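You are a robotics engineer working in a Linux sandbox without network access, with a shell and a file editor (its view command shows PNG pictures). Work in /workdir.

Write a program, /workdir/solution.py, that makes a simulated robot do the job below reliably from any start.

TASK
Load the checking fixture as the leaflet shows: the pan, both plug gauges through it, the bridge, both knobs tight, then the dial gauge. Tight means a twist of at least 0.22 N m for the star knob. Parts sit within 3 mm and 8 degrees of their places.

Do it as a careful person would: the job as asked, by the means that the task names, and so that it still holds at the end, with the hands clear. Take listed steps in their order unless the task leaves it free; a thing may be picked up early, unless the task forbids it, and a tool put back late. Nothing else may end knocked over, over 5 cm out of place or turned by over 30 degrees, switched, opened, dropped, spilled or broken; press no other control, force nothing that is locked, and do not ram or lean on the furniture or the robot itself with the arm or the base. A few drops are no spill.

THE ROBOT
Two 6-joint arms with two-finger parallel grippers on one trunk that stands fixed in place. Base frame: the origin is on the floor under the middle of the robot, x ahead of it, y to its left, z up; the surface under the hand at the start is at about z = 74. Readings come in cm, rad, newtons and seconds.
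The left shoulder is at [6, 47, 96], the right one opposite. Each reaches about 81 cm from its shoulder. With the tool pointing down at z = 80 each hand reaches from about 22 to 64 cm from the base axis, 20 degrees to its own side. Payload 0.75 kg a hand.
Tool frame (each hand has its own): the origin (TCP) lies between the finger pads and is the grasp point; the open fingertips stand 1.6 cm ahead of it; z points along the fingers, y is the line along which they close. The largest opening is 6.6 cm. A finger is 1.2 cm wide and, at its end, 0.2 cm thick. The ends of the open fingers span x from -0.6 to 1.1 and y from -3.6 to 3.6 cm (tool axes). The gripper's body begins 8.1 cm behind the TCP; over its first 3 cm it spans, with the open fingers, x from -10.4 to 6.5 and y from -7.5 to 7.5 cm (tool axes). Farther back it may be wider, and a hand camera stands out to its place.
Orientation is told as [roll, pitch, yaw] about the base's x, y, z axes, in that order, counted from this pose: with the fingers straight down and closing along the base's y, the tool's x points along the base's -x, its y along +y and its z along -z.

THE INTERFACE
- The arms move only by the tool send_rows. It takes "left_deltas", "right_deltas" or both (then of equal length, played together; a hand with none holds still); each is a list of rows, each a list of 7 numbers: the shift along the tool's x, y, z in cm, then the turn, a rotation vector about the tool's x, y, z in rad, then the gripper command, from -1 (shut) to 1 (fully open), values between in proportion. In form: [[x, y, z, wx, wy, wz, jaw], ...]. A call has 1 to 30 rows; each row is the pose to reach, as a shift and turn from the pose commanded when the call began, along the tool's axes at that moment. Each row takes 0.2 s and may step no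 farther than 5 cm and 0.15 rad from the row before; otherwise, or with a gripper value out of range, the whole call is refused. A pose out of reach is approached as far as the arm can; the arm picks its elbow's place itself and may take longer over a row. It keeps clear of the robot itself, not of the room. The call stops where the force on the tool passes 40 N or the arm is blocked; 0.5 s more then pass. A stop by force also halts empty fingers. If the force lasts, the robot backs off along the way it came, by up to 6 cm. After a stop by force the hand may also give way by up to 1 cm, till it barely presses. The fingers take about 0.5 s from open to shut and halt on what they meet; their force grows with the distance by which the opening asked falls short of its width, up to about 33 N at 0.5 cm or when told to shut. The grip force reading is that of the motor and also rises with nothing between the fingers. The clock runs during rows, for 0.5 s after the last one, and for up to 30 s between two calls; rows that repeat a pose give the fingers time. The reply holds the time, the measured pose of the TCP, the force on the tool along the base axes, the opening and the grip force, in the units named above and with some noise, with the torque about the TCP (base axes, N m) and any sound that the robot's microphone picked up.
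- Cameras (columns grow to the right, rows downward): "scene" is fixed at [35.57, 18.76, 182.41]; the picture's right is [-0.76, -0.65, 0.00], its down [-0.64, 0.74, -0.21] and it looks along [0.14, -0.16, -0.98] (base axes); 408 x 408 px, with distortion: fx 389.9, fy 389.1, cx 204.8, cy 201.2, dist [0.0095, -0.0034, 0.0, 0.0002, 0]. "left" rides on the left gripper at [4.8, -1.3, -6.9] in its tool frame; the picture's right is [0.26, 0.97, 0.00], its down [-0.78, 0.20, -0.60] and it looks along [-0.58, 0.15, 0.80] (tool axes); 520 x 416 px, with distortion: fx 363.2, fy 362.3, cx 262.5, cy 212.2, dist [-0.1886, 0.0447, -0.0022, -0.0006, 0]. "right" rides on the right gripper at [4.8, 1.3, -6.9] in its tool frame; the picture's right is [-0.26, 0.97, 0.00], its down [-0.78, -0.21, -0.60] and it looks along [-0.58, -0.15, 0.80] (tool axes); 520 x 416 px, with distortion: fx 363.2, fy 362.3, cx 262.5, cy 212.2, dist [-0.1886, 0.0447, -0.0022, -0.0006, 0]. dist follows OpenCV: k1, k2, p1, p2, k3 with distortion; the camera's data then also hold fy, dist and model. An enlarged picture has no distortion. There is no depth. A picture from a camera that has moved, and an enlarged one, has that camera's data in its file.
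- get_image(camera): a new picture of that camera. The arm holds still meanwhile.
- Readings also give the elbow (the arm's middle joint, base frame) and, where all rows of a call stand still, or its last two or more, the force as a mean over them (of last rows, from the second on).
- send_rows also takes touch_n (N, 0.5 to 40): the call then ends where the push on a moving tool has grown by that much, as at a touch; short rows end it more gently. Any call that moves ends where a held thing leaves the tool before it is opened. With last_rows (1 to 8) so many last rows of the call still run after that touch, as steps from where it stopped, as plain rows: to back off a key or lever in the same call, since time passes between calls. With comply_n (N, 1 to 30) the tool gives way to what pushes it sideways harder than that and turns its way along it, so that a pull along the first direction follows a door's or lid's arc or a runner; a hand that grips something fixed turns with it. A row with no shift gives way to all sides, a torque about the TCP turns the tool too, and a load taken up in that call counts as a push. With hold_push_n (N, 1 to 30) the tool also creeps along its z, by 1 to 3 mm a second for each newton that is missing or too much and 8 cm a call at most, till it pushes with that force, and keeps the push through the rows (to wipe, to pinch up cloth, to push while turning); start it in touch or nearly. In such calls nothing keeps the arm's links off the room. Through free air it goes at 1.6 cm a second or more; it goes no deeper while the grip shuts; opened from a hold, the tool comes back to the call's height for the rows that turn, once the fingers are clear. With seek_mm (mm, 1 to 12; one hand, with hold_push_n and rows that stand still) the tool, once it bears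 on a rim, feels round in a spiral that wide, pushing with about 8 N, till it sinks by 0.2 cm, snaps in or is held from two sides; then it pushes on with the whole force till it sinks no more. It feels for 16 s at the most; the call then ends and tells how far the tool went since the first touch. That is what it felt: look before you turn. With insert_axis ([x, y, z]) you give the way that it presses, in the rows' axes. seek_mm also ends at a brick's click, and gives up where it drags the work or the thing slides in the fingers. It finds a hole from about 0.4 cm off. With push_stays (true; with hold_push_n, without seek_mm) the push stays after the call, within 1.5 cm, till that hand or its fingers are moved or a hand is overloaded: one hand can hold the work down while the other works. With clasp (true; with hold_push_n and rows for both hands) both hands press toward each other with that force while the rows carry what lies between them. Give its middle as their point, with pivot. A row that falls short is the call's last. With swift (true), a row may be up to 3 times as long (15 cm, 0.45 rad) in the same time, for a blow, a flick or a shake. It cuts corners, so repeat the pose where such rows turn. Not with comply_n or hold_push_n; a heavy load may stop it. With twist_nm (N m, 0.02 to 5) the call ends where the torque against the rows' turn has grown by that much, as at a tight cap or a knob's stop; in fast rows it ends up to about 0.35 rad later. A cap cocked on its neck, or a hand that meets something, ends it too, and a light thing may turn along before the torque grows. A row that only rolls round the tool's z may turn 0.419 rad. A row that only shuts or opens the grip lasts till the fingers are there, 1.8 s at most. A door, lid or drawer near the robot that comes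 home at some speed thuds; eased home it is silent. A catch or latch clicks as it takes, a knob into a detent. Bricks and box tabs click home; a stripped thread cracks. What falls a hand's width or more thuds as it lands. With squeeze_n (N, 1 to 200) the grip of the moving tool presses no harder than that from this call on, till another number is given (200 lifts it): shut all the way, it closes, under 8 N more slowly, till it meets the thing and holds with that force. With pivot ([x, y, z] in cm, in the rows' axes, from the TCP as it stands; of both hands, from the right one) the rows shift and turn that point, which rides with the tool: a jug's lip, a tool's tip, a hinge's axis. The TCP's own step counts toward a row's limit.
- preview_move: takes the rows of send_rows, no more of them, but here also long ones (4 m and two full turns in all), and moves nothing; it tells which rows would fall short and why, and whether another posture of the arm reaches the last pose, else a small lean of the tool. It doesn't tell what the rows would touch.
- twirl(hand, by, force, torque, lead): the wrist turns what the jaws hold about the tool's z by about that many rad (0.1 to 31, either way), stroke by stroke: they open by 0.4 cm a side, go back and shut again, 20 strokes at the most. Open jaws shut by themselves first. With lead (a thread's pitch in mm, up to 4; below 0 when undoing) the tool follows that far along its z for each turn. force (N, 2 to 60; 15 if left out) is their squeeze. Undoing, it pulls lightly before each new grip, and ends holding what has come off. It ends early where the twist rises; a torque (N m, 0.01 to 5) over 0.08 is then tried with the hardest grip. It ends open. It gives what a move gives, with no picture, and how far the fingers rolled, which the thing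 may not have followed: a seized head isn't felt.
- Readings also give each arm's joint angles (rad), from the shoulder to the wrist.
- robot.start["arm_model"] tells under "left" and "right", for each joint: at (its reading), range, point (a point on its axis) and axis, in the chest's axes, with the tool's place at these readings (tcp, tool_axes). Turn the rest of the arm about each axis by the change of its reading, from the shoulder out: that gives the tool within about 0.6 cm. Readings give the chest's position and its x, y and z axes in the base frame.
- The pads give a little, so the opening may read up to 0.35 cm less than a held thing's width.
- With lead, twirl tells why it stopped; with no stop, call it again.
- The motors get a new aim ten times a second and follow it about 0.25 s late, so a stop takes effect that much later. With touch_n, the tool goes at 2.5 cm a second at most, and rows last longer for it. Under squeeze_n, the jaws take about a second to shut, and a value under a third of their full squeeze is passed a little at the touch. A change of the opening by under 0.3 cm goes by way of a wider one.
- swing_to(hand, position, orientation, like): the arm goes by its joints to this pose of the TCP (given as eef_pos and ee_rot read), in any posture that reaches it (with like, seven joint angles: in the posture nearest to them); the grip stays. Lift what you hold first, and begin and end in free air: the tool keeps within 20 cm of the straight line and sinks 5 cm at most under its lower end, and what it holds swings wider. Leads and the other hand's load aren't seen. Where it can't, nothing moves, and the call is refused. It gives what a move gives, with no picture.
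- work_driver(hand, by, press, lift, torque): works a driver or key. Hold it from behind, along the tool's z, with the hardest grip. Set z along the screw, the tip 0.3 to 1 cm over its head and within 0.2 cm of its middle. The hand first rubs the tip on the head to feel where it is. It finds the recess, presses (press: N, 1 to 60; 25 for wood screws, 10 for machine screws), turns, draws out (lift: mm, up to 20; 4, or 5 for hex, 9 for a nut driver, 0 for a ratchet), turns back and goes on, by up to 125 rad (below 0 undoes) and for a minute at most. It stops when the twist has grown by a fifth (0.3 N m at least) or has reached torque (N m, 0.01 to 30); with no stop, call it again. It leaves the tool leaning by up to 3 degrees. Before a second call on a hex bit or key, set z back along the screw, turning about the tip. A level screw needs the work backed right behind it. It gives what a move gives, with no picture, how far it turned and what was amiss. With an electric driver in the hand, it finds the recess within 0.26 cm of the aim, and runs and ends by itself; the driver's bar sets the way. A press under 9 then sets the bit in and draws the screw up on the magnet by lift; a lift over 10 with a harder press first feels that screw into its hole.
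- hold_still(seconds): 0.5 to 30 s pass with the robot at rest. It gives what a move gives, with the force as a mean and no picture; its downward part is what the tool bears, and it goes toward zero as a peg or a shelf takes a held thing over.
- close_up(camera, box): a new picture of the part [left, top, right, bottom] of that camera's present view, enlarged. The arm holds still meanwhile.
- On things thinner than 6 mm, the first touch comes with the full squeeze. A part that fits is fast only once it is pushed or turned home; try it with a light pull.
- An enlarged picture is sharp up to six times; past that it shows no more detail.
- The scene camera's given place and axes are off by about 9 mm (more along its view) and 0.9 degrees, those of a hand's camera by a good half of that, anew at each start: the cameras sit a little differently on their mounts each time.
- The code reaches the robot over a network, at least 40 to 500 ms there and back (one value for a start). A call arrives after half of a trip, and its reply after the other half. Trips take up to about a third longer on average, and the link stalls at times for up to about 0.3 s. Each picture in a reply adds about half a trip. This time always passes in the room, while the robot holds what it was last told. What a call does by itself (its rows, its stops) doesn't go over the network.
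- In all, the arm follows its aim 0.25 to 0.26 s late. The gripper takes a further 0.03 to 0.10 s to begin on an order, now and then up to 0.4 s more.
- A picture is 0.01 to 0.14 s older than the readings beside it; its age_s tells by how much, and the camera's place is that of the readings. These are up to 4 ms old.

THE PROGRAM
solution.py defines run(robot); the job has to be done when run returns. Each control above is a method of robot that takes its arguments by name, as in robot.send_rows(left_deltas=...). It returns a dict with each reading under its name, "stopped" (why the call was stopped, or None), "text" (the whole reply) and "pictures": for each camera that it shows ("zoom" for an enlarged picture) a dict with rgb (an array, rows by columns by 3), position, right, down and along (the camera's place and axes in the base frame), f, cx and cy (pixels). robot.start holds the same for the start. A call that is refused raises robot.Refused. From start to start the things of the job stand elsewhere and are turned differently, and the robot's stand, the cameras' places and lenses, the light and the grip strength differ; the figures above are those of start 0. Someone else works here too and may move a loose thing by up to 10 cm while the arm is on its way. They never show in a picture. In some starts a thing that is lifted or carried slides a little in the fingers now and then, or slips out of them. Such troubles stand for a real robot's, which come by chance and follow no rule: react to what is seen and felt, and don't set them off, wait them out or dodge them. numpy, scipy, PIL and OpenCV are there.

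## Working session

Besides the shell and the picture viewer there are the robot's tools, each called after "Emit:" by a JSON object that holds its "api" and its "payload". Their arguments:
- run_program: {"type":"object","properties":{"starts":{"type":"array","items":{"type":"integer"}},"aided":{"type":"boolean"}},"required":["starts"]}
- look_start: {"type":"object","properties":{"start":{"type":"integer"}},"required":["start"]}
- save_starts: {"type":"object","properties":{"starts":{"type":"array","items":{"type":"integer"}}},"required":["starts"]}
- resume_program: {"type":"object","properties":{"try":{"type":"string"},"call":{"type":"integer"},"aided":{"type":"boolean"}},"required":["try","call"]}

Start 0 reads:
time_s: 0.0
left_eef_pos: [28.62, 4.78, 104.55]
left_ee_rot: [0.012, 0.007, 0.0]
left_wrist_force: [0.7, -0.5, 0.8]
left_wrist_torque: [0.04, 0.01, 0.02]
left_gripper_width: 6.6
left_grip_force: 0.1
left_joint angles: [1.079, 0.452, 0.0, 0.979, 0.0, 1.724, 1.077]
left_elbow: [14.7, 30.69, 120.41]
right_eef_pos: [40.78, -22.47, 98.83]
right_ee_rot: [-0.007, 0.01, 0.002]
right_wrist_force: [0.4, -0.3, 0.3]
right_wrist_torque: [0.0, 0.0, 0.04]
right_gripper_width: 6.6
right_grip_force: 0.2
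right_joint angles: [0.614, 0.25, 0.0, 1.482, 0.002, 1.422, 0.611]
right_elbow: [16.8, -39.38, 123.59]
chest position: [0.01, 0.0, 95.99]
chest axes: [[1.0, 0.0, 0.0], [0.0, 1.0, 0.0], [0.0, 0.0, 1.0]]
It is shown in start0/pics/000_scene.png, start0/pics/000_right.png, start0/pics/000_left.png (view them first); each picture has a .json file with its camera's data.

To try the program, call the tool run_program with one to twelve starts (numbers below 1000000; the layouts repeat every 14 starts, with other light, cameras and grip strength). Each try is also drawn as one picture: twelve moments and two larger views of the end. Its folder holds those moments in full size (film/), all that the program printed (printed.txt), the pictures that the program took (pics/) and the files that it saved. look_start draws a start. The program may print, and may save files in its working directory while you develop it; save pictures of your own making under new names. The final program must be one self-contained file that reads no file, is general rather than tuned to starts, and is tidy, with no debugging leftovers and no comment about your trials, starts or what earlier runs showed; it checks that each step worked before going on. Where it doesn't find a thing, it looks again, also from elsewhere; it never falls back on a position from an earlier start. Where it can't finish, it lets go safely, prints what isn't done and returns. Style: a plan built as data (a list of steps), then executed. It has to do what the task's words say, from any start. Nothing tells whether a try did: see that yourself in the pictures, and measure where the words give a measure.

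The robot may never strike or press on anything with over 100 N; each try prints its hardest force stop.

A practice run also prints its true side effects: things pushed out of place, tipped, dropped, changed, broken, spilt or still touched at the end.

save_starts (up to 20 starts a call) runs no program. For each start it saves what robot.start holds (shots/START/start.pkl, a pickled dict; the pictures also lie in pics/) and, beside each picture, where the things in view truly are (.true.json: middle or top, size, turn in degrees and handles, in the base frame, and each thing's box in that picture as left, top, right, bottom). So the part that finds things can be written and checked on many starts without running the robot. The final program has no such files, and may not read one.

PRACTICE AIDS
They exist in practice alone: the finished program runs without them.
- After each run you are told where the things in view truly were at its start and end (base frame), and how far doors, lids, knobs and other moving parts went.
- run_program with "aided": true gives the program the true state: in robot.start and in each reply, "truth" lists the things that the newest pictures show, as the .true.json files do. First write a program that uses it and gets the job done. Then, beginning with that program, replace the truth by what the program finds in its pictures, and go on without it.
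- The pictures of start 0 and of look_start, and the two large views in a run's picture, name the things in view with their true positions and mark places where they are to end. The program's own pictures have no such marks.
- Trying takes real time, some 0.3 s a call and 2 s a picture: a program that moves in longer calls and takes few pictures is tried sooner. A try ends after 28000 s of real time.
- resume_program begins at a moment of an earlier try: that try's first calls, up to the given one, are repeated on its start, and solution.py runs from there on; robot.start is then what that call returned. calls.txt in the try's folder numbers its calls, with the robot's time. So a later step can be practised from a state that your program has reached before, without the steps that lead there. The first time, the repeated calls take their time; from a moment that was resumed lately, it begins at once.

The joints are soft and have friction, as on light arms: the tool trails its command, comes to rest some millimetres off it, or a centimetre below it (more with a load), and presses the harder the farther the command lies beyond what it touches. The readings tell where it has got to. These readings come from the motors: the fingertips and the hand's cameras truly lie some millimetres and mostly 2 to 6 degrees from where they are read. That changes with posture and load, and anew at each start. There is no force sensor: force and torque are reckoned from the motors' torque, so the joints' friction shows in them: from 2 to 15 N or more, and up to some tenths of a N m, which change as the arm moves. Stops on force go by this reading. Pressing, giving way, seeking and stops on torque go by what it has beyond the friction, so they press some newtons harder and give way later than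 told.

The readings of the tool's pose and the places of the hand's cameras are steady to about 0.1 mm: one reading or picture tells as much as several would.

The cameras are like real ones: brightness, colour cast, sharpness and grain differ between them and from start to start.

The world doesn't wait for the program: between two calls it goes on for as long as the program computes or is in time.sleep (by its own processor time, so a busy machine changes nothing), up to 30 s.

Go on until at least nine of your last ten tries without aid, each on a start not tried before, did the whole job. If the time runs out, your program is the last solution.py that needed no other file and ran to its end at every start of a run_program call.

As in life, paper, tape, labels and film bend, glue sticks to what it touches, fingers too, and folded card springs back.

```bash
cd /workdir && ls -laR . | head -50 && cat start0/pics/*.json; nproc; free -g; python3 -c "import cv2, numpy, scipy; print(cv2.__version__, numpy.__version__, scipy.__version__)"
```

```text
.:
total 16
drwxr-xr-x  4 agent agent 4096 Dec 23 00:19 .
drwxr-xr-x 22 root  root  4096 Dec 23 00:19 ..
drwxr-xr-x  2 agent agent 4096 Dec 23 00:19 pics
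drwxr-xr-x  3 agent agent 4096 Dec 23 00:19 start0

./pics:
total 8
drwxr-xr-x 2 agent agent 4096 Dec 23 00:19 .
drwxr-xr-x 4 agent agent 4096 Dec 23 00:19 ..

./start0:
total 12
drwxr-xr-x 3 agent agent 4096 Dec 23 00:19 .
drwxr-xr-x 4 agent agent 4096 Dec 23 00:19 ..
drwxr-xr-x 2 agent agent 4096 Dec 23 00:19 pics

./start0/pics:
total 756
drwxr-xr-x 2 agent agent   4096 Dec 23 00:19 .
drwxr-xr-x 3 agent agent   4096 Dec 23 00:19 ..
-rw-r--r-- 1 agent agent    274 Jan  1  1970 000_left.json
-rw-r--r-- 1 agent agent 255067 Jan  1  1970 000_left.png
-rw-r--r-- 1 agent agent    278 Jan  1  1970 000_right.json
-rw-r--r-- 1 agent agent 241792 Jan  1  1970 000_right.png
-rw-r--r-- 1 agent agent    272 Jan  1  1970 000_scene.json
-rw-r--r-- 1 agent agent 246692 Jan  1  1970 000_scene.png
{"position": [23.88, 3.37, 111.53], "right": [-0.2548, 0.9669, 0.0127], "down": [0.779, 0.1975, 0.5951], "along": [0.5729, 0.1615, -0.8035], "f": 363.2, "cx": 262.5, "cy": 212.2, "fy": 362.3, "dist": [-0.1886, 0.0447, -0.0022, -0.0006, 0], "model": "radial", "age_s": 0.028}{"position": [36.15, -21.14, 105.86], "right": [0.2548, 0.967, -0.0093], "down": [0.7813, -0.2002, 0.5913], "along": [0.5699, -0.1579, -0.8064], "f": 363.2, "cx": 262.5, "cy": 212.2, "fy": 362.3, "dist": [-0.1886, 0.0447, -0.0022, -0.0006, 0], "model": "radial", "age_s": 0.046}{"position": [35.57, 18.76, 182.41], "right": [-0.7589, -0.6512, 0.0], "down": [-0.6364, 0.7417, -0.2117], "along": [0.1378, -0.1606, -0.9773], "f": 389.9, "cx": 204.8, "cy": 201.2, "fy": 389.1, "dist": [0.0095, -0.0034, 0.0, 0.0002, 0], "model": "radial", "age_s": 0.028}2
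               total        used        free      shared  buff/cache   available
Mem:               3           0           3           0           0           3
Swap:              0           0           0
4.12.0 2.3.5 1.16.1
```

View /workdir/start0/pics/000_scene.png

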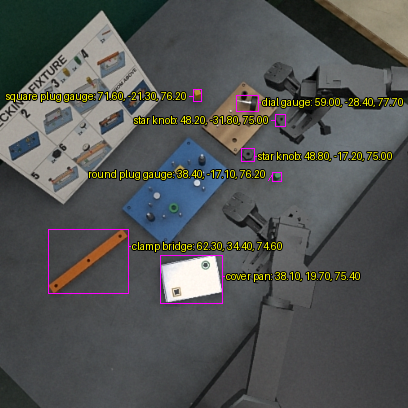

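View /workdir/start0/pics/000_right.png

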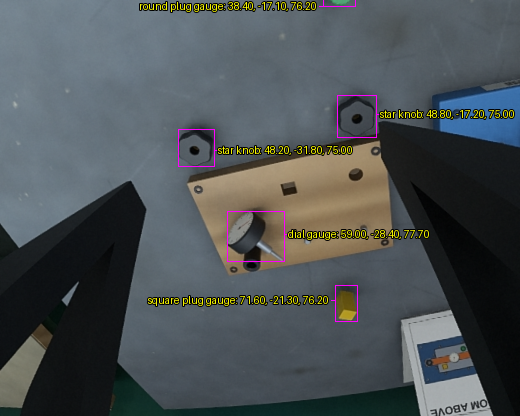

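View /workdir/start0/pics/000_left.png

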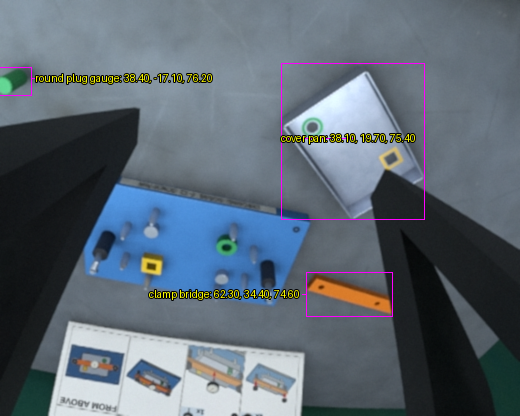

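Emit:
{"api": "save_starts", "payload": {"starts": [0,1,2,3,4,5,6,7,8,9,10,11,12,13]}}

```text
shots/0: start.pkl, pics/000_scene.true.json, pics/000_right.true.json, pics/000_left.true.json
shots/1: start.pkl, pics/000_scene.true.json, pics/000_right.true.json, pics/000_left.true.json
shots/2: start.pkl, pics/000_scene.true.json, pics/000_right.true.json, pics/000_left.true.json
shots/3: start.pkl, pics/000_scene.true.json, pics/000_right.true.json, pics/000_left.true.json
shots/4: start.pkl, pics/000_scene.true.json, pics/000_right.true.json, pics/000_left.true.json
shots/5: start.pkl, pics/000_scene.true.json, pics/000_right.true.json, pics/000_left.true.json
shots/6: start.pkl, pics/000_scene.true.json, pics/000_right.true.json, pics/000_left.true.json
shots/7: start.pkl, 
shots/8: start.pkl, pics/000_scene.true.json, pics/000_right.true.json, pics/000_left.true.json
shots/9: start.pkl, pics/000_scene.true.json, pics/000_right.true.json, pics/000_left.true.json
shots/10: start.pkl, pics/000_scene.true.json, pics/000_right.true.json, pics/000_left.true.json
shots/11: start.pkl, pics/000_scene.true.json, pics/000_right.true.json, pics/000_left.true.json
shots/12: start.pkl, pics/000_scene.true.json, pics/000_right.true.json, pics/000_left.true.json
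shots/13: start.pkl, pics/000_scene.true.json, pics/000_right.true.json, pics/000_left.true.json
```

Emit:
{"api": "look_start", "payload": {"start": 1}}

```text
time_s: 0.0
left_eef_pos: [34.28, 9.07, 98.74]
left_ee_rot: [0.011, 0.007, -0.002]
left_wrist_force: [-0.5, 0.8, -0.3]
left_wrist_torque: [0.0, 0.02, 0.01]
left_gripper_width: 6.6
left_grip_force: 0.1
left_joint angles: [0.93, 0.421, 0.0, 1.225, -0.002, 1.51, 0.929]
left_elbow: [16.51, 32.78, 121.0]
right_eef_pos: [30.79, -17.62, 111.16]
right_ee_rot: [-0.007, 0.003, -0.002]
right_wrist_force: [-0.4, 0.5, -0.2]
right_wrist_torque: [-0.03, 0.05, -0.03]
right_gripper_width: 6.6
right_grip_force: 0.1
right_joint angles: [0.871, 0.11, 0.0, 1.262, -0.002, 1.778, 0.871]
right_elbow: [11.9, -40.0, 125.2]
chest position: [0.01, -0.0, 95.99]
chest axes: [[1.0, 0.0, 0.0], [0.0, 1.0, 0.0], [0.0, 0.0, 1.0]]
pictures: runs/002_start1/pics/000_scene.png, runs/002_start1/pics/000_right.png, runs/002_start1/pics/000_left.png
```

```bash
cd /workdir && ls -R shots/0 shots/7; cat shots/0/pics/000_scene.true.json; echo; python3 -c "
import pickle
d=pickle.load(open('shots/0/start.pkl','rb'))
for k,v in d.items():
    if k=='pictures':
        for c,p in v.items(): print(c,{a:(b if a!='rgb' else b.shape) for a,b in p.items()})
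    else: print(k,v)
"
```

```text
shots/0:
pics
start.pkl

shots/0/pics:
000_left.json
000_left.png
000_left.true.json
000_right.json
000_right.png
000_right.true.json
000_scene.json
000_scene.png
000_scene.true.json

shots/7:
pics
start.pkl

shots/7/pics:
000_left.json
000_left.png
000_right.json
000_right.png
000_scene.json
000_scene.png
{"time_s": 0.0, "things": [{"name": "cover pan", "centre": [38.1, 19.7, 75.4], "size": [15.0, 10.0, 2.8], "yaw": 51.0, "tilt": 0, "foot_top_z": [74.0, 76.8], "box": [160, 255, 222, 303]}, {"name": "round plug gauge", "centre": [38.4, -17.1, 76.2], "size": [1.8, 1.8, 4.4], "yaw": -150.0, "tilt": 0, "foot_top_z": [74.0, 78.4], "box": [272, 172, 281, 181]}, {"name": "square plug gauge", "centre": [71.6, -21.3, 76.2], "size": [1.7, 1.7, 4.4], "yaw": -119.0, "tilt": 0, "foot_top_z": [74.0, 78.4], "box": [193, 89, 201, 101]}, {"name": "clamp bridge", "centre": [62.3, 34.4, 74.6], "size": [24.4, 2.6, 1.2], "yaw": 80.0, "tilt": 0, "foot_top_z": [74.0, 75.2], "box": [48, 229, 128, 293]}, {"name": "dial gauge", "centre": [59.0, -28.4, 77.7], "size": [4.2, 4.2, 6.0], "yaw": 121.0, "tilt": 90, "foot_top_z": [75.2, 80.2], "box": [236, 95, 258, 111]}, {"name": "star knob", "centre": [48.2, -31.8, 75.0], "size": [3.4, 3.4, 2.0], "yaw": -22.0, "tilt": 0, "foot_top_z": [74.0, 76.0], "box": [275, 114, 285, 126]}, {"name": "star knob", "centre": [48.8, -17.2, 75.0], "size": [3.4, 3.4, 2.0], "yaw": -9.0, "tilt": 0, "foot_top_z": [74.0, 76.0], "box": [241, 148, 254, 161]}]}
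stopped None
text time_s: 0.0
left_eef_pos: [28.62, 4.78, 104.55]
left_ee_rot: [0.012, 0.007, 0.0]
left_wrist_force: [0.7, -0.5, 0.8]
left_wrist_torque: [0.04, 0.01, 0.02]
left_gripper_width: 6.6
left_grip_force: 0.1
left_joint angles: [1.079, 0.452, 0.0, 0.979, 0.0, 1.724, 1.077]
left_elbow: [14.7, 30.69, 120.41]
right_eef_pos: [40.78, -22.47, 98.83]
right_ee_rot: [-0.007, 0.01, 0.002]
right_wrist_force: [0.4, -0.3, 0.3]
right_wrist_torque: [0.0, 0.0, 0.04]
right_gripper_width: 6.6
right_grip_force: 0.2
right_joint angles: [0.614, 0.25, 0.0, 1.482, 0.002, 1.422, 0.611]
right_elbow: [16.8, -39.38, 123.59]
chest position: [0.01, 0.0, 95.99]
chest axes: [[1.0, 0.0, 0.0], [0.0, 1.0, 0.0], [0.0, 0.0, 1.0]]
time_s 0.0
left_eef_pos [28.62, 4.78, 104.55]
left_ee_rot [0.012, 0.007, 0.0]
left_wrist_force [0.7, -0.5, 0.8]
left_wrist_torque [0.04, 0.01, 0.02]
left_gripper_width 6.6
left_grip_force 0.1
left_joint angles [1.079, 0.452, 0.0, 0.979, 0.0, 1.724, 1.077]
left_elbow [14.7, 30.69, 120.41]
right_eef_pos [40.78, -22.47, 98.83]
right_ee_rot [-0.007, 0.01, 0.002]
right_wrist_force [0.4, -0.3, 0.3]
right_wrist_torque [0.0, 0.0, 0.04]
right_gripper_width 6.6
right_grip_force 0.2
right_joint angles [0.614, 0.25, 0.0, 1.482, 0.002, 1.422, 0.611]
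right_elbow [16.8, -39.38, 123.59]
chest position [0.01, 0.0, 95.99]
chest axes [[1.0, 0.0, 0.0], [0.0, 1.0, 0.0], [0.0, 0.0, 1.0]]
scene {'position': array([ 35.57,  18.76, 182.41]), 'right': array([-0.7589, -0.6512,  0.    ]), 'down': array([-0.6364,  0.7417, -0.2117]), 'along': array([ 0.1378, -0.1606, -0.9773]), 'f': 389.9, 'cx': 204.8, 'cy': 201.2, 'fy': 389.1, 'dist': array([ 0.0095, -0.0034,  0.    ,  0.0002,  0.    ]), 'model': 'radial', 'age_s': 0.028, 'rgb': (408, 408, 3)}
right {'position': array([ 36.15, -21.14, 105.86]), 'right': array([ 0.2548,  0.967 , -0.0093]), 'down': array([ 0.7813, -0.2002,  0.5913]), 'along': array([ 0.5699, -0.1579, -0.8064]), 'f': 363.2, 'cx': 262.5, 'cy': 212.2, 'fy': 362.3, 'dist': array([-0.1886,  0.0447, -0.0022, -0.0006,  0.    ]), 'model': 'radial', 'age_s': 0.046, 'rgb': (416, 520, 3)}
left {'position': array([ 23.88,   3.37, 111.53]), 'right': array([-0.2548,  0.9669,  0.0127]), 'down': array([0.779 , 0.1975, 0.5951]), 'along': array([ 0.5729,  0.1615, -0.8035]), 'f': 363.2, 'cx': 262.5, 'cy': 212.2, 'fy': 362.3, 'dist': array([-0.1886,  0.0447, -0.0022, -0.0006,  0.    ]), 'model': 'radial', 'age_s': 0.028, 'rgb': (416, 520, 3)}
arm_model {'left': {'at': [1.07896, 0.45256, 0.0, 0.9793, 0.00017, 1.72421, 1.07757], 'range': [[-3.05433, 3.05433], [-1.81514, 1.22173], [0.0, 0.0], [0.03491, 3.10669], [-3.05433, 3.05433], [-1.8326, 2.19911], [-3.05433, 3.05433]], 'point': [[6.0, 47.0, -4.8], [6.0, 47.0, 0.0], [6.0, 47.0, 0.0], [14.72, 30.71, 24.38], [24.08, 13.26, 27.14], [28.75, 4.53, 28.53], [28.68, 4.66, 18.05]], 'axis': [[0.0, 0.0, -1.0], [0.8815, 0.4722, 0.0], [0.0, 0.0, 0.0], [0.8815, 0.4722, 0.0], [-0.4677, 0.873, -0.1384], [0.8815, 0.4722, -0.0002], [0.007, -0.0128, 0.9999]], 'slides': [False, False, False, False, False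, False, False], 'tcp': [28.62, 4.78, 8.55], 'tool_axes': [[-1.0, 0.0006, 0.0063], [0.0007, 0.9999, 0.0128], [-0.0063, 0.0128, -0.9999]]}, 'right': {'at': [0.61418, 0.24993, 0.0, 1.48178, 0.00105, 1.42209, 0.61156], 'range': [[-3.05433, 3.05433], [-1.81514, 1.22173], [0.0, 0.0], [0.03491, 3.10669], [-3.05433, 3.05433], [-1.8326, 2.19911], [-3.05433, 3.05433]], 'point': [[6.0, -47.0, -4.81], [6.0, -47.0, 0.0], [6.0, -47.0, 0.0], [16.78, -39.4, 27.59], [32.91, -28.02, 24.39], [40.98, -22.33, 22.79], [40.87, -22.4, 12.32]], 'axis': [[0.0, 0.0, 1.0], [-0.5763, 0.8172, 0.0], [0.0, 0.0, 0.0], [-0.5763, 0.8172, 0.0], [0.8067, 0.5689, -0.1602], [-0.5762, 0.8173, 0.0011], [-0.0106, -0.0062, -0.9999]], 'slides': [False, False, False, False, False, False, False], 'tcp': [40.78, -22.46, 2.82], 'tool_axes': [[-1.0, -0.0016, 0.0098], [-0.0017, 1.0, -0.0062], [-0.0098, -0.0062, -0.9999]]}}
```

View /workdir/runs/002_start1/pics/000_scene.png

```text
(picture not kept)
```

```bash
cd /workdir && mkdir -p dev && cat > dev/mont.py <<'E'
import pickle, numpy as np, cv2, json, sys
ims=[]
for s in range(14):
    d=pickle.load(open(f'shots/{s}/start.pkl','rb'))
    im=d['pictures']['scene']['rgb'].copy()
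    cv2.putText(im,str(s),(5,400),0,1,(255,0,0),2)
    ims.append(im)
    p=d['pictures']['scene']
    print(s, d['left_eef_pos'], d['right_eef_pos'], p['position'], p['along'], p['right'], p['f'], im.shape, d['chest position'], d['pictures']['left']['f'],d['pictures']['left']['rgb'].shape)
    seen={}
    for c in ['scene','left','right']:
        try: t=json.load(open(f'shots/{s}/pics/000_{c}.true.json'))
        except: continue
        for th in t['things']:
            seen[(th['name'],tuple(th['centre']))]=th
    for k in sorted(seen):
        th=seen[k]; print('    ',{a:b for a,b in th.items() if a!='box'})
for k in range(3):
    sub=ims[k*6:k*6+6]
    while len(sub)<6: sub.append(np.zeros_like(ims[0]))
    m=np.vstack([np.hstack(sub[:3]),np.hstack(sub[3:])])
    cv2.imwrite(f'dev/m{k}.png',cv2.resize(m,None,fx=1.4,fy=1.4,interpolation=cv2.INTER_CUBIC)[:,:,::-1])
E
python3 dev/mont.py
```

```text
0 [28.62, 4.78, 104.55] [40.78, -22.47, 98.83] [ 35.57  18.76 182.41] [ 0.1378 -0.1606 -0.9773] [-0.7589 -0.6512  0.    ] 389.9 (408, 408, 3) [0.01, 0.0, 95.99] 363.2 (416, 520, 3)
     {'name': 'clamp bridge', 'centre': [62.3, 34.4, 74.6], 'size': [24.4, 2.6, 1.2], 'yaw': 80.0, 'tilt': 0, 'foot_top_z': [74.0, 75.2]}
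     {'name': 'cover pan', 'centre': [38.1, 19.7, 75.4], 'size': [15.0, 10.0, 2.8], 'yaw': 51.0, 'tilt': 0, 'foot_top_z': [74.0, 76.8]}
     {'name': 'dial gauge', 'centre': [59.0, -28.4, 77.7], 'size': [4.2, 4.2, 6.0], 'yaw': 121.0, 'tilt': 90, 'foot_top_z': [75.2, 80.2]}
     {'name': 'round plug gauge', 'centre': [38.4, -17.1, 76.2], 'size': [1.8, 1.8, 4.4], 'yaw': -150.0, 'tilt': 0, 'foot_top_z': [74.0, 78.4]}
     {'name': 'square plug gauge', 'centre': [71.6, -21.3, 76.2], 'size': [1.7, 1.7, 4.4], 'yaw': -119.0, 'tilt': 0, 'foot_top_z': [74.0, 78.4]}
     {'name': 'star knob', 'centre': [48.2, -31.8, 75.0], 'size': [3.4, 3.4, 2.0], 'yaw': -22.0, 'tilt': 0, 'foot_top_z': [74.0, 76.0]}
     {'name': 'star knob', 'centre': [48.8, -17.2, 75.0], 'size': [3.4, 3.4, 2.0], 'yaw': -9.0, 'tilt': 0, 'foot_top_z': [74.0, 76.0]}
1 [34.28, 9.07, 98.74] [30.79, -17.62, 111.16] [ 28.52  22.46 173.85] [ 0.1545 -0.2591 -0.9534] [-0.8589 -0.5121  0.    ] 410.4 (408, 408, 3) [0.01, -0.0, 95.99] 363.2 (416, 520, 3)
     {'name': 'clamp bridge', 'centre': [55.2, 34.4, 74.6], 'size': [24.4, 2.6, 1.2], 'yaw': -162.0, 'tilt': 0, 'foot_top_z': [74.0, 75.2]}
     {'name': 'cover pan', 'centre': [45.4, 20.8, 75.4], 'size': [15.0, 10.0, 2.8], 'yaw': -18.0, 'tilt': 0, 'foot_top_z': [74.0, 76.8]}
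     {'name': 'dial gauge', 'centre': [43.9, -18.1, 75.3], 'size': [4.2, 4.2, 6.0], 'yaw': -105.0, 'tilt': 67, 'foot_top_z': [71.8, 78.9]}
     {'name': 'round plug gauge', 'centre': [40.7, 4.5, 76.2], 'size': [1.8, 1.8, 4.4], 'yaw': -67.0, 'tilt': 0, 'foot_top_z': [74.0, 78.4]}
     {'name': 'square plug gauge', 'centre': [55.7, -16.0, 76.2], 'size': [1.7, 1.7, 4.4], 'yaw': 92.0, 'tilt': 0, 'foot_top_z': [74.0, 78.4]}
     {'name': 'star knob', 'centre': [43.1, -29.1, 75.0], 'size': [3.4, 3.4, 2.0], 'yaw': 146.0, 'tilt': 0, 'foot_top_z': [74.0, 76.0]}
     {'name': 'star knob', 'centre': [52.5, -27.4, 76.6], 'size': [3.4, 3.4, 2.0], 'yaw': -158.0, 'tilt': 0, 'foot_top_z': [75.6, 77.6]}
2 [29.03, -0.53, 101.46] [43.43, -40.5, 106.17] [ 21.89  -1.73 184.06] [ 0.1724 -0.0674 -0.9827] [-0.3642 -0.9313  0.    ] 406.8 (408, 408, 3) [0.01, 0.0, 95.99] 363.2 (416, 520, 3)
     {'name': 'clamp bridge', 'centre': [61.0, 29.8, 74.6], 'size': [24.4, 2.6, 1.2], 'yaw': 7.0, 'tilt': 0, 'foot_top_z': [74.0, 75.2]}
     {'name': 'cover pan', 'centre': [36.1, 15.0, 75.4], 'size': [15.0, 10.0, 2.8], 'yaw': 77.0, 'tilt': 0, 'foot_top_z': [74.0, 76.8]}
     {'name': 'dial gauge', 'centre': [56.0, -24.8, 76.1], 'size': [4.2, 4.2, 6.0], 'yaw': -41.0, 'tilt': 48, 'foot_top_z': [72.3, 79.9]}
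     {'name': 'round plug gauge', 'centre': [43.2, -28.3, 76.2], 'size': [1.8, 1.8, 4.4], 'yaw': -104.0, 'tilt': 0, 'foot_top_z': [74.0, 78.4]}
     {'name': 'square plug gauge', 'centre': [38.9, -34.8, 76.2], 'size': [1.7, 1.7, 4.4], 'yaw': -29.0, 'tilt': 0, 'foot_top_z': [74.0, 78.4]}
     {'name': 'star knob', 'centre': [51.2, -33.7, 76.6], 'size': [3.4, 3.4, 2.0], 'yaw': 4.0, 'tilt': 0, 'foot_top_z': [75.6, 77.6]}
     {'name': 'star knob', 'centre': [61.4, -41.7, 75.6], 'size': [3.4, 3.4, 2.0], 'yaw': 94.0, 'tilt': 90, 'foot_top_z': [73.6, 77.7]}
3 [35.38, 1.53, 98.52] [33.87, -24.45, 109.25] [ 17.25  12.87 185.14] [ 0.1337 -0.2083 -0.9689] [-0.8415 -0.5402  0.    ] 397.9 (408, 408, 3) [0.02, -0.01, 95.99] 363.2 (416, 520, 3)
     {'name': 'clamp bridge', 'centre': [45.7, 13.8, 74.6], 'size': [24.4, 2.6, 1.2], 'yaw': -177.0, 'tilt': 0, 'foot_top_z': [74.0, 75.2]}
     {'name': 'cover pan', 'centre': [37.3, 26.8, 75.4], 'size': [15.0, 10.0, 2.8], 'yaw': 137.0, 'tilt': 0, 'foot_top_z': [74.0, 76.8]}
     {'name': 'dial gauge', 'centre': [45.3, -20.9, 76.3], 'size': [4.2, 4.2, 6.0], 'yaw': -162.0, 'tilt': 42, 'foot_top_z': [72.6, 80.0]}
     {'name': 'round plug gauge', 'centre': [63.1, -28.0, 76.2], 'size': [1.8, 1.8, 4.4], 'yaw': 139.0, 'tilt': 0, 'foot_top_z': [74.0, 78.4]}
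     {'name': 'square plug gauge', 'centre': [34.5, -34.6, 76.2], 'size': [1.7, 1.7, 4.4], 'yaw': -138.0, 'tilt': 0, 'foot_top_z': [74.0, 78.4]}
     {'name': 'star knob', 'centre': [50.4, -35.4, 76.6], 'size': [3.4, 3.4, 2.0], 'yaw': 90.0, 'tilt': 0, 'foot_top_z': [75.6, 77.6]}
     {'name': 'star knob', 'centre': [63.0, -43.5, 75.0], 'size': [3.4, 3.4, 2.0], 'yaw': 54.0, 'tilt': 0, 'foot_top_z': [74.0, 76.0]}
4 [28.85, 3.43, 104.81] [35.38, -22.31, 103.94] [ 22.13  22.72 180.38] [ 0.2171 -0.2901 -0.932 ] [-0.8006 -0.5992  0.    ] 420.9 (408, 408, 3) [0.01, -0.01, 96.0] 363.2 (416, 520, 3)
     {'name': 'clamp bridge', 'centre': [57.9, 28.8, 74.6], 'size': [24.4, 2.6, 1.2], 'yaw': -84.0, 'tilt': 0, 'foot_top_z': [74.0, 75.2]}
     {'name': 'cover pan', 'centre': [44.0, 24.3, 75.4], 'size': [15.0, 10.0, 2.8], 'yaw': 67.0, 'tilt': 0, 'foot_top_z': [74.0, 76.8]}
     {'name': 'dial gauge', 'centre': [42.1, -14.8, 75.3], 'size': [4.2, 4.2, 6.0], 'yaw': -35.0, 'tilt': 67, 'foot_top_z': [72.1, 78.6]}
     {'name': 'round plug gauge', 'centre': [36.4, 3.1, 76.2], 'size': [1.8, 1.8, 4.4], 'yaw': -119.0, 'tilt': 0, 'foot_top_z': [74.0, 78.4]}
     {'name': 'square plug gauge', 'centre': [44.7, -30.1, 76.2], 'size': [1.7, 1.7, 4.4], 'yaw': -124.0, 'tilt': 0, 'foot_top_z': [74.0, 78.4]}
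     {'name': 'star knob', 'centre': [61.7, -0.4, 75.2], 'size': [3.4, 3.4, 2.0], 'yaw': -82.0, 'tilt': 45, 'foot_top_z': [73.0, 77.5]}
     {'name': 'star knob', 'centre': [62.0, -33.0, 75.0], 'size': [3.4, 3.4, 2.0], 'yaw': -145.0, 'tilt': 0, 'foot_top_z': [74.0, 76.0]}
5 [35.32, 2.18, 101.47] [43.89, -33.6, 105.11] [ 24.95   9.49 177.64] [ 0.1762 -0.225  -0.9583] [-0.7873 -0.6165  0.    ] 368.8 (408, 408, 3) [0.01, -0.0, 96.0] 363.2 (416, 520, 3)
     {'name': 'clamp bridge', 'centre': [64.6, 9.3, 74.6], 'size': [24.4, 2.6, 1.2], 'yaw': 84.0, 'tilt': 0, 'foot_top_z': [74.0, 75.2]}
     {'name': 'cover pan', 'centre': [47.9, 23.6, 75.4], 'size': [15.0, 10.0, 2.8], 'yaw': 60.0, 'tilt': 0, 'foot_top_z': [74.0, 76.8]}
     {'name': 'dial gauge', 'centre': [39.5, -23.7, 75.3], 'size': [4.2, 4.2, 6.0], 'yaw': 134.0, 'tilt': 67, 'foot_top_z': [71.9, 78.7]}
     {'name': 'round plug gauge', 'centre': [62.6, -32.8, 74.9], 'size': [1.8, 1.8, 4.4], 'yaw': 95.0, 'tilt': 90, 'foot_top_z': [73.8, 75.9]}
     {'name': 'square plug gauge', 'centre': [67.2, -25.0, 76.2], 'size': [1.7, 1.7, 4.4], 'yaw': -20.0, 'tilt': 0, 'foot_top_z': [74.0, 78.4]}
     {'name': 'star knob', 'centre': [47.2, -45.4, 75.2], 'size': [3.4, 3.4, 2.0], 'yaw': -7.0, 'tilt': 45, 'foot_top_z': [73.0, 77.5]}
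     {'name': 'star knob', 'centre': [53.1, -34.0, 76.6], 'size': [3.4, 3.4, 2.0], 'yaw': 133.0, 'tilt': 0, 'foot_top_z': [75.6, 77.6]}
6 [27.18, 10.14, 107.46] [41.66, -31.23, 104.31] [ 18.92  29.33 183.05] [ 0.2553 -0.3116 -0.9153] [-0.7735 -0.6338  0.    ] 434.7 (408, 408, 3) [0.0, 0.01, 95.99] 363.2 (416, 520, 3)
     {'name': 'clamp bridge', 'centre': [59.3, 33.7, 74.6], 'size': [24.4, 2.6, 1.2], 'yaw': -105.0, 'tilt': 0, 'foot_top_z': [74.0, 75.2]}
     {'name': 'cover pan', 'centre': [44.1, 24.8, 75.4], 'size': [15.0, 10.0, 2.8], 'yaw': 85.0, 'tilt': 0, 'foot_top_z': [74.0, 76.8]}
     {'name': 'dial gauge', 'centre': [59.4, -27.3, 76.1], 'size': [4.2, 4.2, 6.0], 'yaw': 75.0, 'tilt': 90, 'foot_top_z': [73.6, 78.5]}
     {'name': 'round plug gauge', 'centre': [34.1, -26.4, 76.2], 'size': [1.8, 1.8, 4.4], 'yaw': -8.0, 'tilt': 0, 'foot_top_z': [74.0, 78.4]}
     {'name': 'square plug gauge', 'centre': [38.0, -13.9, 76.2], 'size': [1.7, 1.7, 4.4], 'yaw': -46.0, 'tilt': 0, 'foot_top_z': [74.0, 78.4]}
     {'name': 'star knob', 'centre': [66.4, -32.3, 75.0], 'size': [3.4, 3.4, 2.0], 'yaw': -87.0, 'tilt': 0, 'foot_top_z': [74.0, 76.0]}
     {'name': 'star knob', 'centre': [68.2, -20.0, 75.0], 'size': [3.4, 3.4, 2.0], 'yaw': -88.0, 'tilt': 0, 'foot_top_z': [74.0, 76.0]}
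7 [28.9, 2.64, 105.57] [32.97, -25.77, 109.19] [ 27.26  12.12 177.69] [ 0.0983 -0.1945 -0.976 ] [-0.8925 -0.4511  0.    ] 349.9 (408, 408, 3) [0.0, 0.01, 96.0] 363.2 (416, 520, 3)
8 [28.62, 4.72, 106.84] [29.91, -18.96, 109.55] [ 18.26  19.26 178.89] [ 0.2658 -0.2475 -0.9317] [-0.6815 -0.7319  0.    ] 363.5 (408, 408, 3) [-0.0, 0.02, 96.02] 363.2 (416, 520, 3)
     {'name': 'clamp bridge', 'centre': [63.7, 38.2, 74.6], 'size': [24.4, 2.6, 1.2], 'yaw': -39.0, 'tilt': 0, 'foot_top_z': [74.0, 75.2]}
     {'name': 'cover pan', 'centre': [44.2, 31.7, 75.4], 'size': [15.0, 10.0, 2.8], 'yaw': 100.0, 'tilt': 0, 'foot_top_z': [74.0, 76.8]}
     {'name': 'dial gauge', 'centre': [37.6, -31.2, 75.3], 'size': [4.2, 4.2, 6.0], 'yaw': -171.0, 'tilt': 67, 'foot_top_z': [71.6, 79.1]}
     {'name': 'round plug gauge', 'centre': [47.3, -16.2, 76.2], 'size': [1.8, 1.8, 4.4], 'yaw': -116.0, 'tilt': 0, 'foot_top_z': [74.0, 78.4]}
     {'name': 'square plug gauge', 'centre': [64.2, -30.0, 76.2], 'size': [1.7, 1.7, 4.4], 'yaw': 85.0, 'tilt': 0, 'foot_top_z': [74.0, 78.4]}
     {'name': 'star knob', 'centre': [51.3, -32.1, 76.6], 'size': [3.4, 3.4, 2.0], 'yaw': -155.0, 'tilt': 0, 'foot_top_z': [75.6, 77.6]}
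     {'name': 'star knob', 'centre': [62.3, -21.9, 75.0], 'size': [3.4, 3.4, 2.0], 'yaw': -42.0, 'tilt': 0, 'foot_top_z': [74.0, 76.0]}
9 [37.88, 64.6, 103.6] [41.02, -37.24, 103.14] [ 17.78   7.56 190.39] [ 0.2107  0.0479 -0.9764] [ 0.2218 -0.9751  0.    ] 292.3 (408, 408, 3) [-0.01, -0.01, 96.0] 363.2 (416, 520, 3)
     {'name': 'clamp bridge', 'centre': [61.9, 36.3, 74.6], 'size': [24.4, 2.6, 1.2], 'yaw': -86.0, 'tilt': 0, 'foot_top_z': [74.0, 75.2]}
     {'name': 'cover pan', 'centre': [42.8, 24.4, 75.4], 'size': [15.0, 10.0, 2.8], 'yaw': 73.0, 'tilt': 0, 'foot_top_z': [74.0, 76.8]}
     {'name': 'dial gauge', 'centre': [38.2, -6.9, 77.0], 'size': [4.2, 4.2, 6.0], 'yaw': -109.0, 'tilt': 180, 'foot_top_z': [74.0, 80.0]}
     {'name': 'round plug gauge', 'centre': [35.7, 2.1, 76.2], 'size': [1.8, 1.8, 4.4], 'yaw': -125.0, 'tilt': 0, 'foot_top_z': [74.0, 78.4]}
     {'name': 'square plug gauge', 'centre': [65.8, -29.8, 76.2], 'size': [1.7, 1.7, 4.4], 'yaw': 75.0, 'tilt': 0, 'foot_top_z': [74.0, 78.4]}
     {'name': 'star knob', 'centre': [46.9, -40.4, 75.2], 'size': [3.4, 3.4, 2.0], 'yaw': -73.0, 'tilt': 45, 'foot_top_z': [73.0, 77.5]}
     {'name': 'star knob', 'centre': [64.5, 9.9, 75.0], 'size': [3.4, 3.4, 2.0], 'yaw': -102.0, 'tilt': 0, 'foot_top_z': [74.0, 76.0]}
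10 [28.22, 6.83, 107.44] [31.32, -16.64, 110.31] [ 28.38   4.37 184.58] [ 0.1166 -0.0518 -0.9918] [-0.4062 -0.9138  0.    ] 334.1 (408, 408, 3) [-0.02, 0.02, 96.0] 363.2 (416, 520, 3)
     {'name': 'clamp bridge', 'centre': [65.4, 28.5, 74.6], 'size': [24.4, 2.6, 1.2], 'yaw': -35.0, 'tilt': 0, 'foot_top_z': [74.0, 75.2]}
     {'name': 'cover pan', 'centre': [34.5, 30.0, 75.4], 'size': [15.0, 10.0, 2.8], 'yaw': 57.0, 'tilt': 0, 'foot_top_z': [74.0, 76.8]}
     {'name': 'dial gauge', 'centre': [64.8, -32.6, 75.3], 'size': [4.2, 4.2, 6.0], 'yaw': -114.0, 'tilt': 67, 'foot_top_z': [71.9, 78.7]}
     {'name': 'round plug gauge', 'centre': [36.2, -27.9, 76.2], 'size': [1.8, 1.8, 4.4], 'yaw': -164.0, 'tilt': 0, 'foot_top_z': [74.0, 78.4]}
     {'name': 'square plug gauge', 'centre': [50.3, -18.4, 76.2], 'size': [1.7, 1.7, 4.4], 'yaw': 149.0, 'tilt': 0, 'foot_top_z': [74.0, 78.4]}
     {'name': 'star knob', 'centre': [39.7, -18.5, 75.0], 'size': [3.4, 3.4, 2.0], 'yaw': 89.0, 'tilt': 0, 'foot_top_z': [74.0, 76.0]}
     {'name': 'star knob', 'centre': [61.6, -18.7, 75.0], 'size': [3.4, 3.4, 2.0], 'yaw': -6.0, 'tilt': 0, 'foot_top_z': [74.0, 76.0]}
11 [28.8, -2.61, 98.52] [36.07, -39.63, 102.6] [ 25.99  -3.69 178.88] [ 0.0961 -0.1739 -0.9801] [-0.8751 -0.4839  0.    ] 327.2 (408, 408, 3) [0.0, -0.01, 96.01] 363.2 (416, 520, 3)
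     {'name': 'clamp bridge', 'centre': [42.7, -3.5, 74.6], 'size': [24.4, 2.6, 1.2], 'yaw': 9.0, 'tilt': 0, 'foot_top_z': [74.0, 75.2]}
     {'name': 'cover pan', 'centre': [37.3, 15.4, 75.4], 'size': [15.0, 10.0, 2.8], 'yaw': -4.0, 'tilt': 0, 'foot_top_z': [74.0, 76.8]}
     {'name': 'dial gauge', 'centre': [45.7, -43.7, 76.1], 'size': [4.2, 4.2, 6.0], 'yaw': -91.0, 'tilt': 48, 'foot_top_z': [72.3, 79.9]}
     {'name': 'round plug gauge', 'centre': [38.9, -21.0, 76.2], 'size': [1.8, 1.8, 4.4], 'yaw': 65.0, 'tilt': 0, 'foot_top_z': [74.0, 78.4]}
     {'name': 'square plug gauge', 'centre': [64.2, -23.7, 76.2], 'size': [1.7, 1.7, 4.4], 'yaw': 2.0, 'tilt': 0, 'foot_top_z': [74.0, 78.4]}
     {'name': 'star knob', 'centre': [41.2, -33.4, 75.0], 'size': [3.4, 3.4, 2.0], 'yaw': -148.0, 'tilt': 0, 'foot_top_z': [74.0, 76.0]}
     {'name': 'star knob', 'centre': [48.2, -53.6, 76.6], 'size': [3.4, 3.4, 2.0], 'yaw': 90.0, 'tilt': 0, 'foot_top_z': [75.6, 77.6]}
12 [33.6, 11.03, 100.74] [35.95, -21.31, 106.53] [ 26.24   7.37 187.39] [ 0.1107 -0.1001 -0.9888] [-0.6706 -0.7418  0.    ] 393.9 (408, 408, 3) [0.01, -0.01, 96.0] 363.2 (416, 520, 3)
     {'name': 'clamp bridge', 'centre': [55.6, 32.7, 74.6], 'size': [24.4, 2.6, 1.2], 'yaw': -101.0, 'tilt': 0, 'foot_top_z': [74.0, 75.2]}
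     {'name': 'cover pan', 'centre': [40.8, 25.6, 75.4], 'size': [15.0, 10.0, 2.8], 'yaw': -45.0, 'tilt': 0, 'foot_top_z': [74.0, 76.8]}
     {'name': 'dial gauge', 'centre': [61.2, -9.7, 76.3], 'size': [4.2, 4.2, 6.0], 'yaw': -92.0, 'tilt': 42, 'foot_top_z': [72.1, 80.4]}
     {'name': 'round plug gauge', 'centre': [38.9, -0.7, 76.2], 'size': [1.8, 1.8, 4.4], 'yaw': 74.0, 'tilt': 0, 'foot_top_z': [74.0, 78.4]}
     {'name': 'square plug gauge', 'centre': [41.8, -31.8, 76.2], 'size': [1.7, 1.7, 4.4], 'yaw': -96.0, 'tilt': 0, 'foot_top_z': [74.0, 78.4]}
     {'name': 'star knob', 'centre': [41.6, -13.0, 75.0], 'size': [3.4, 3.4, 2.0], 'yaw': 124.0, 'tilt': 0, 'foot_top_z': [74.0, 76.0]}
     {'name': 'star knob', 'centre': [58.7, -44.5, 75.0], 'size': [3.4, 3.4, 2.0], 'yaw': -127.0, 'tilt': 0, 'foot_top_z': [74.0, 76.0]}
13 [34.47, 7.83, 98.68] [33.25, -25.43, 105.41] [ 22.1   34.69 182.41] [ 0.3032 -0.3078 -0.9019] [-0.7125 -0.7017  0.    ] 427.6 (408, 408, 3) [-0.01, 0.01, 96.01] 363.2 (416, 520, 3)
     {'name': 'clamp bridge', 'centre': [64.3, 40.0, 74.6], 'size': [24.4, 2.6, 1.2], 'yaw': 59.0, 'tilt': 0, 'foot_top_z': [74.0, 75.2]}
     {'name': 'cover pan', 'centre': [43.8, 27.4, 75.4], 'size': [15.0, 10.0, 2.8], 'yaw': 112.0, 'tilt': 0, 'foot_top_z': [74.0, 76.8]}
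     {'name': 'dial gauge', 'centre': [58.4, -34.9, 76.1], 'size': [4.2, 4.2, 6.0], 'yaw': -117.0, 'tilt': 48, 'foot_top_z': [72.3, 79.9]}
     {'name': 'round plug gauge', 'centre': [47.2, 8.8, 76.2], 'size': [1.8, 1.8, 4.4], 'yaw': 146.0, 'tilt': 0, 'foot_top_z': [74.0, 78.4]}
     {'name': 'square plug gauge', 'centre': [41.5, -5.4, 76.2], 'size': [1.7, 1.7, 4.4], 'yaw': 8.0, 'tilt': 0, 'foot_top_z': [74.0, 78.4]}
     {'name': 'star knob', 'centre': [59.7, -23.9, 76.6], 'size': [3.4, 3.4, 2.0], 'yaw': -73.0, 'tilt': 0, 'foot_top_z': [75.6, 77.6]}
     {'name': 'star knob', 'centre': [68.7, -32.8, 75.0], 'size': [3.4, 3.4, 2.0], 'yaw': -87.0, 'tilt': 0, 'foot_top_z': [74.0, 76.0]}
```

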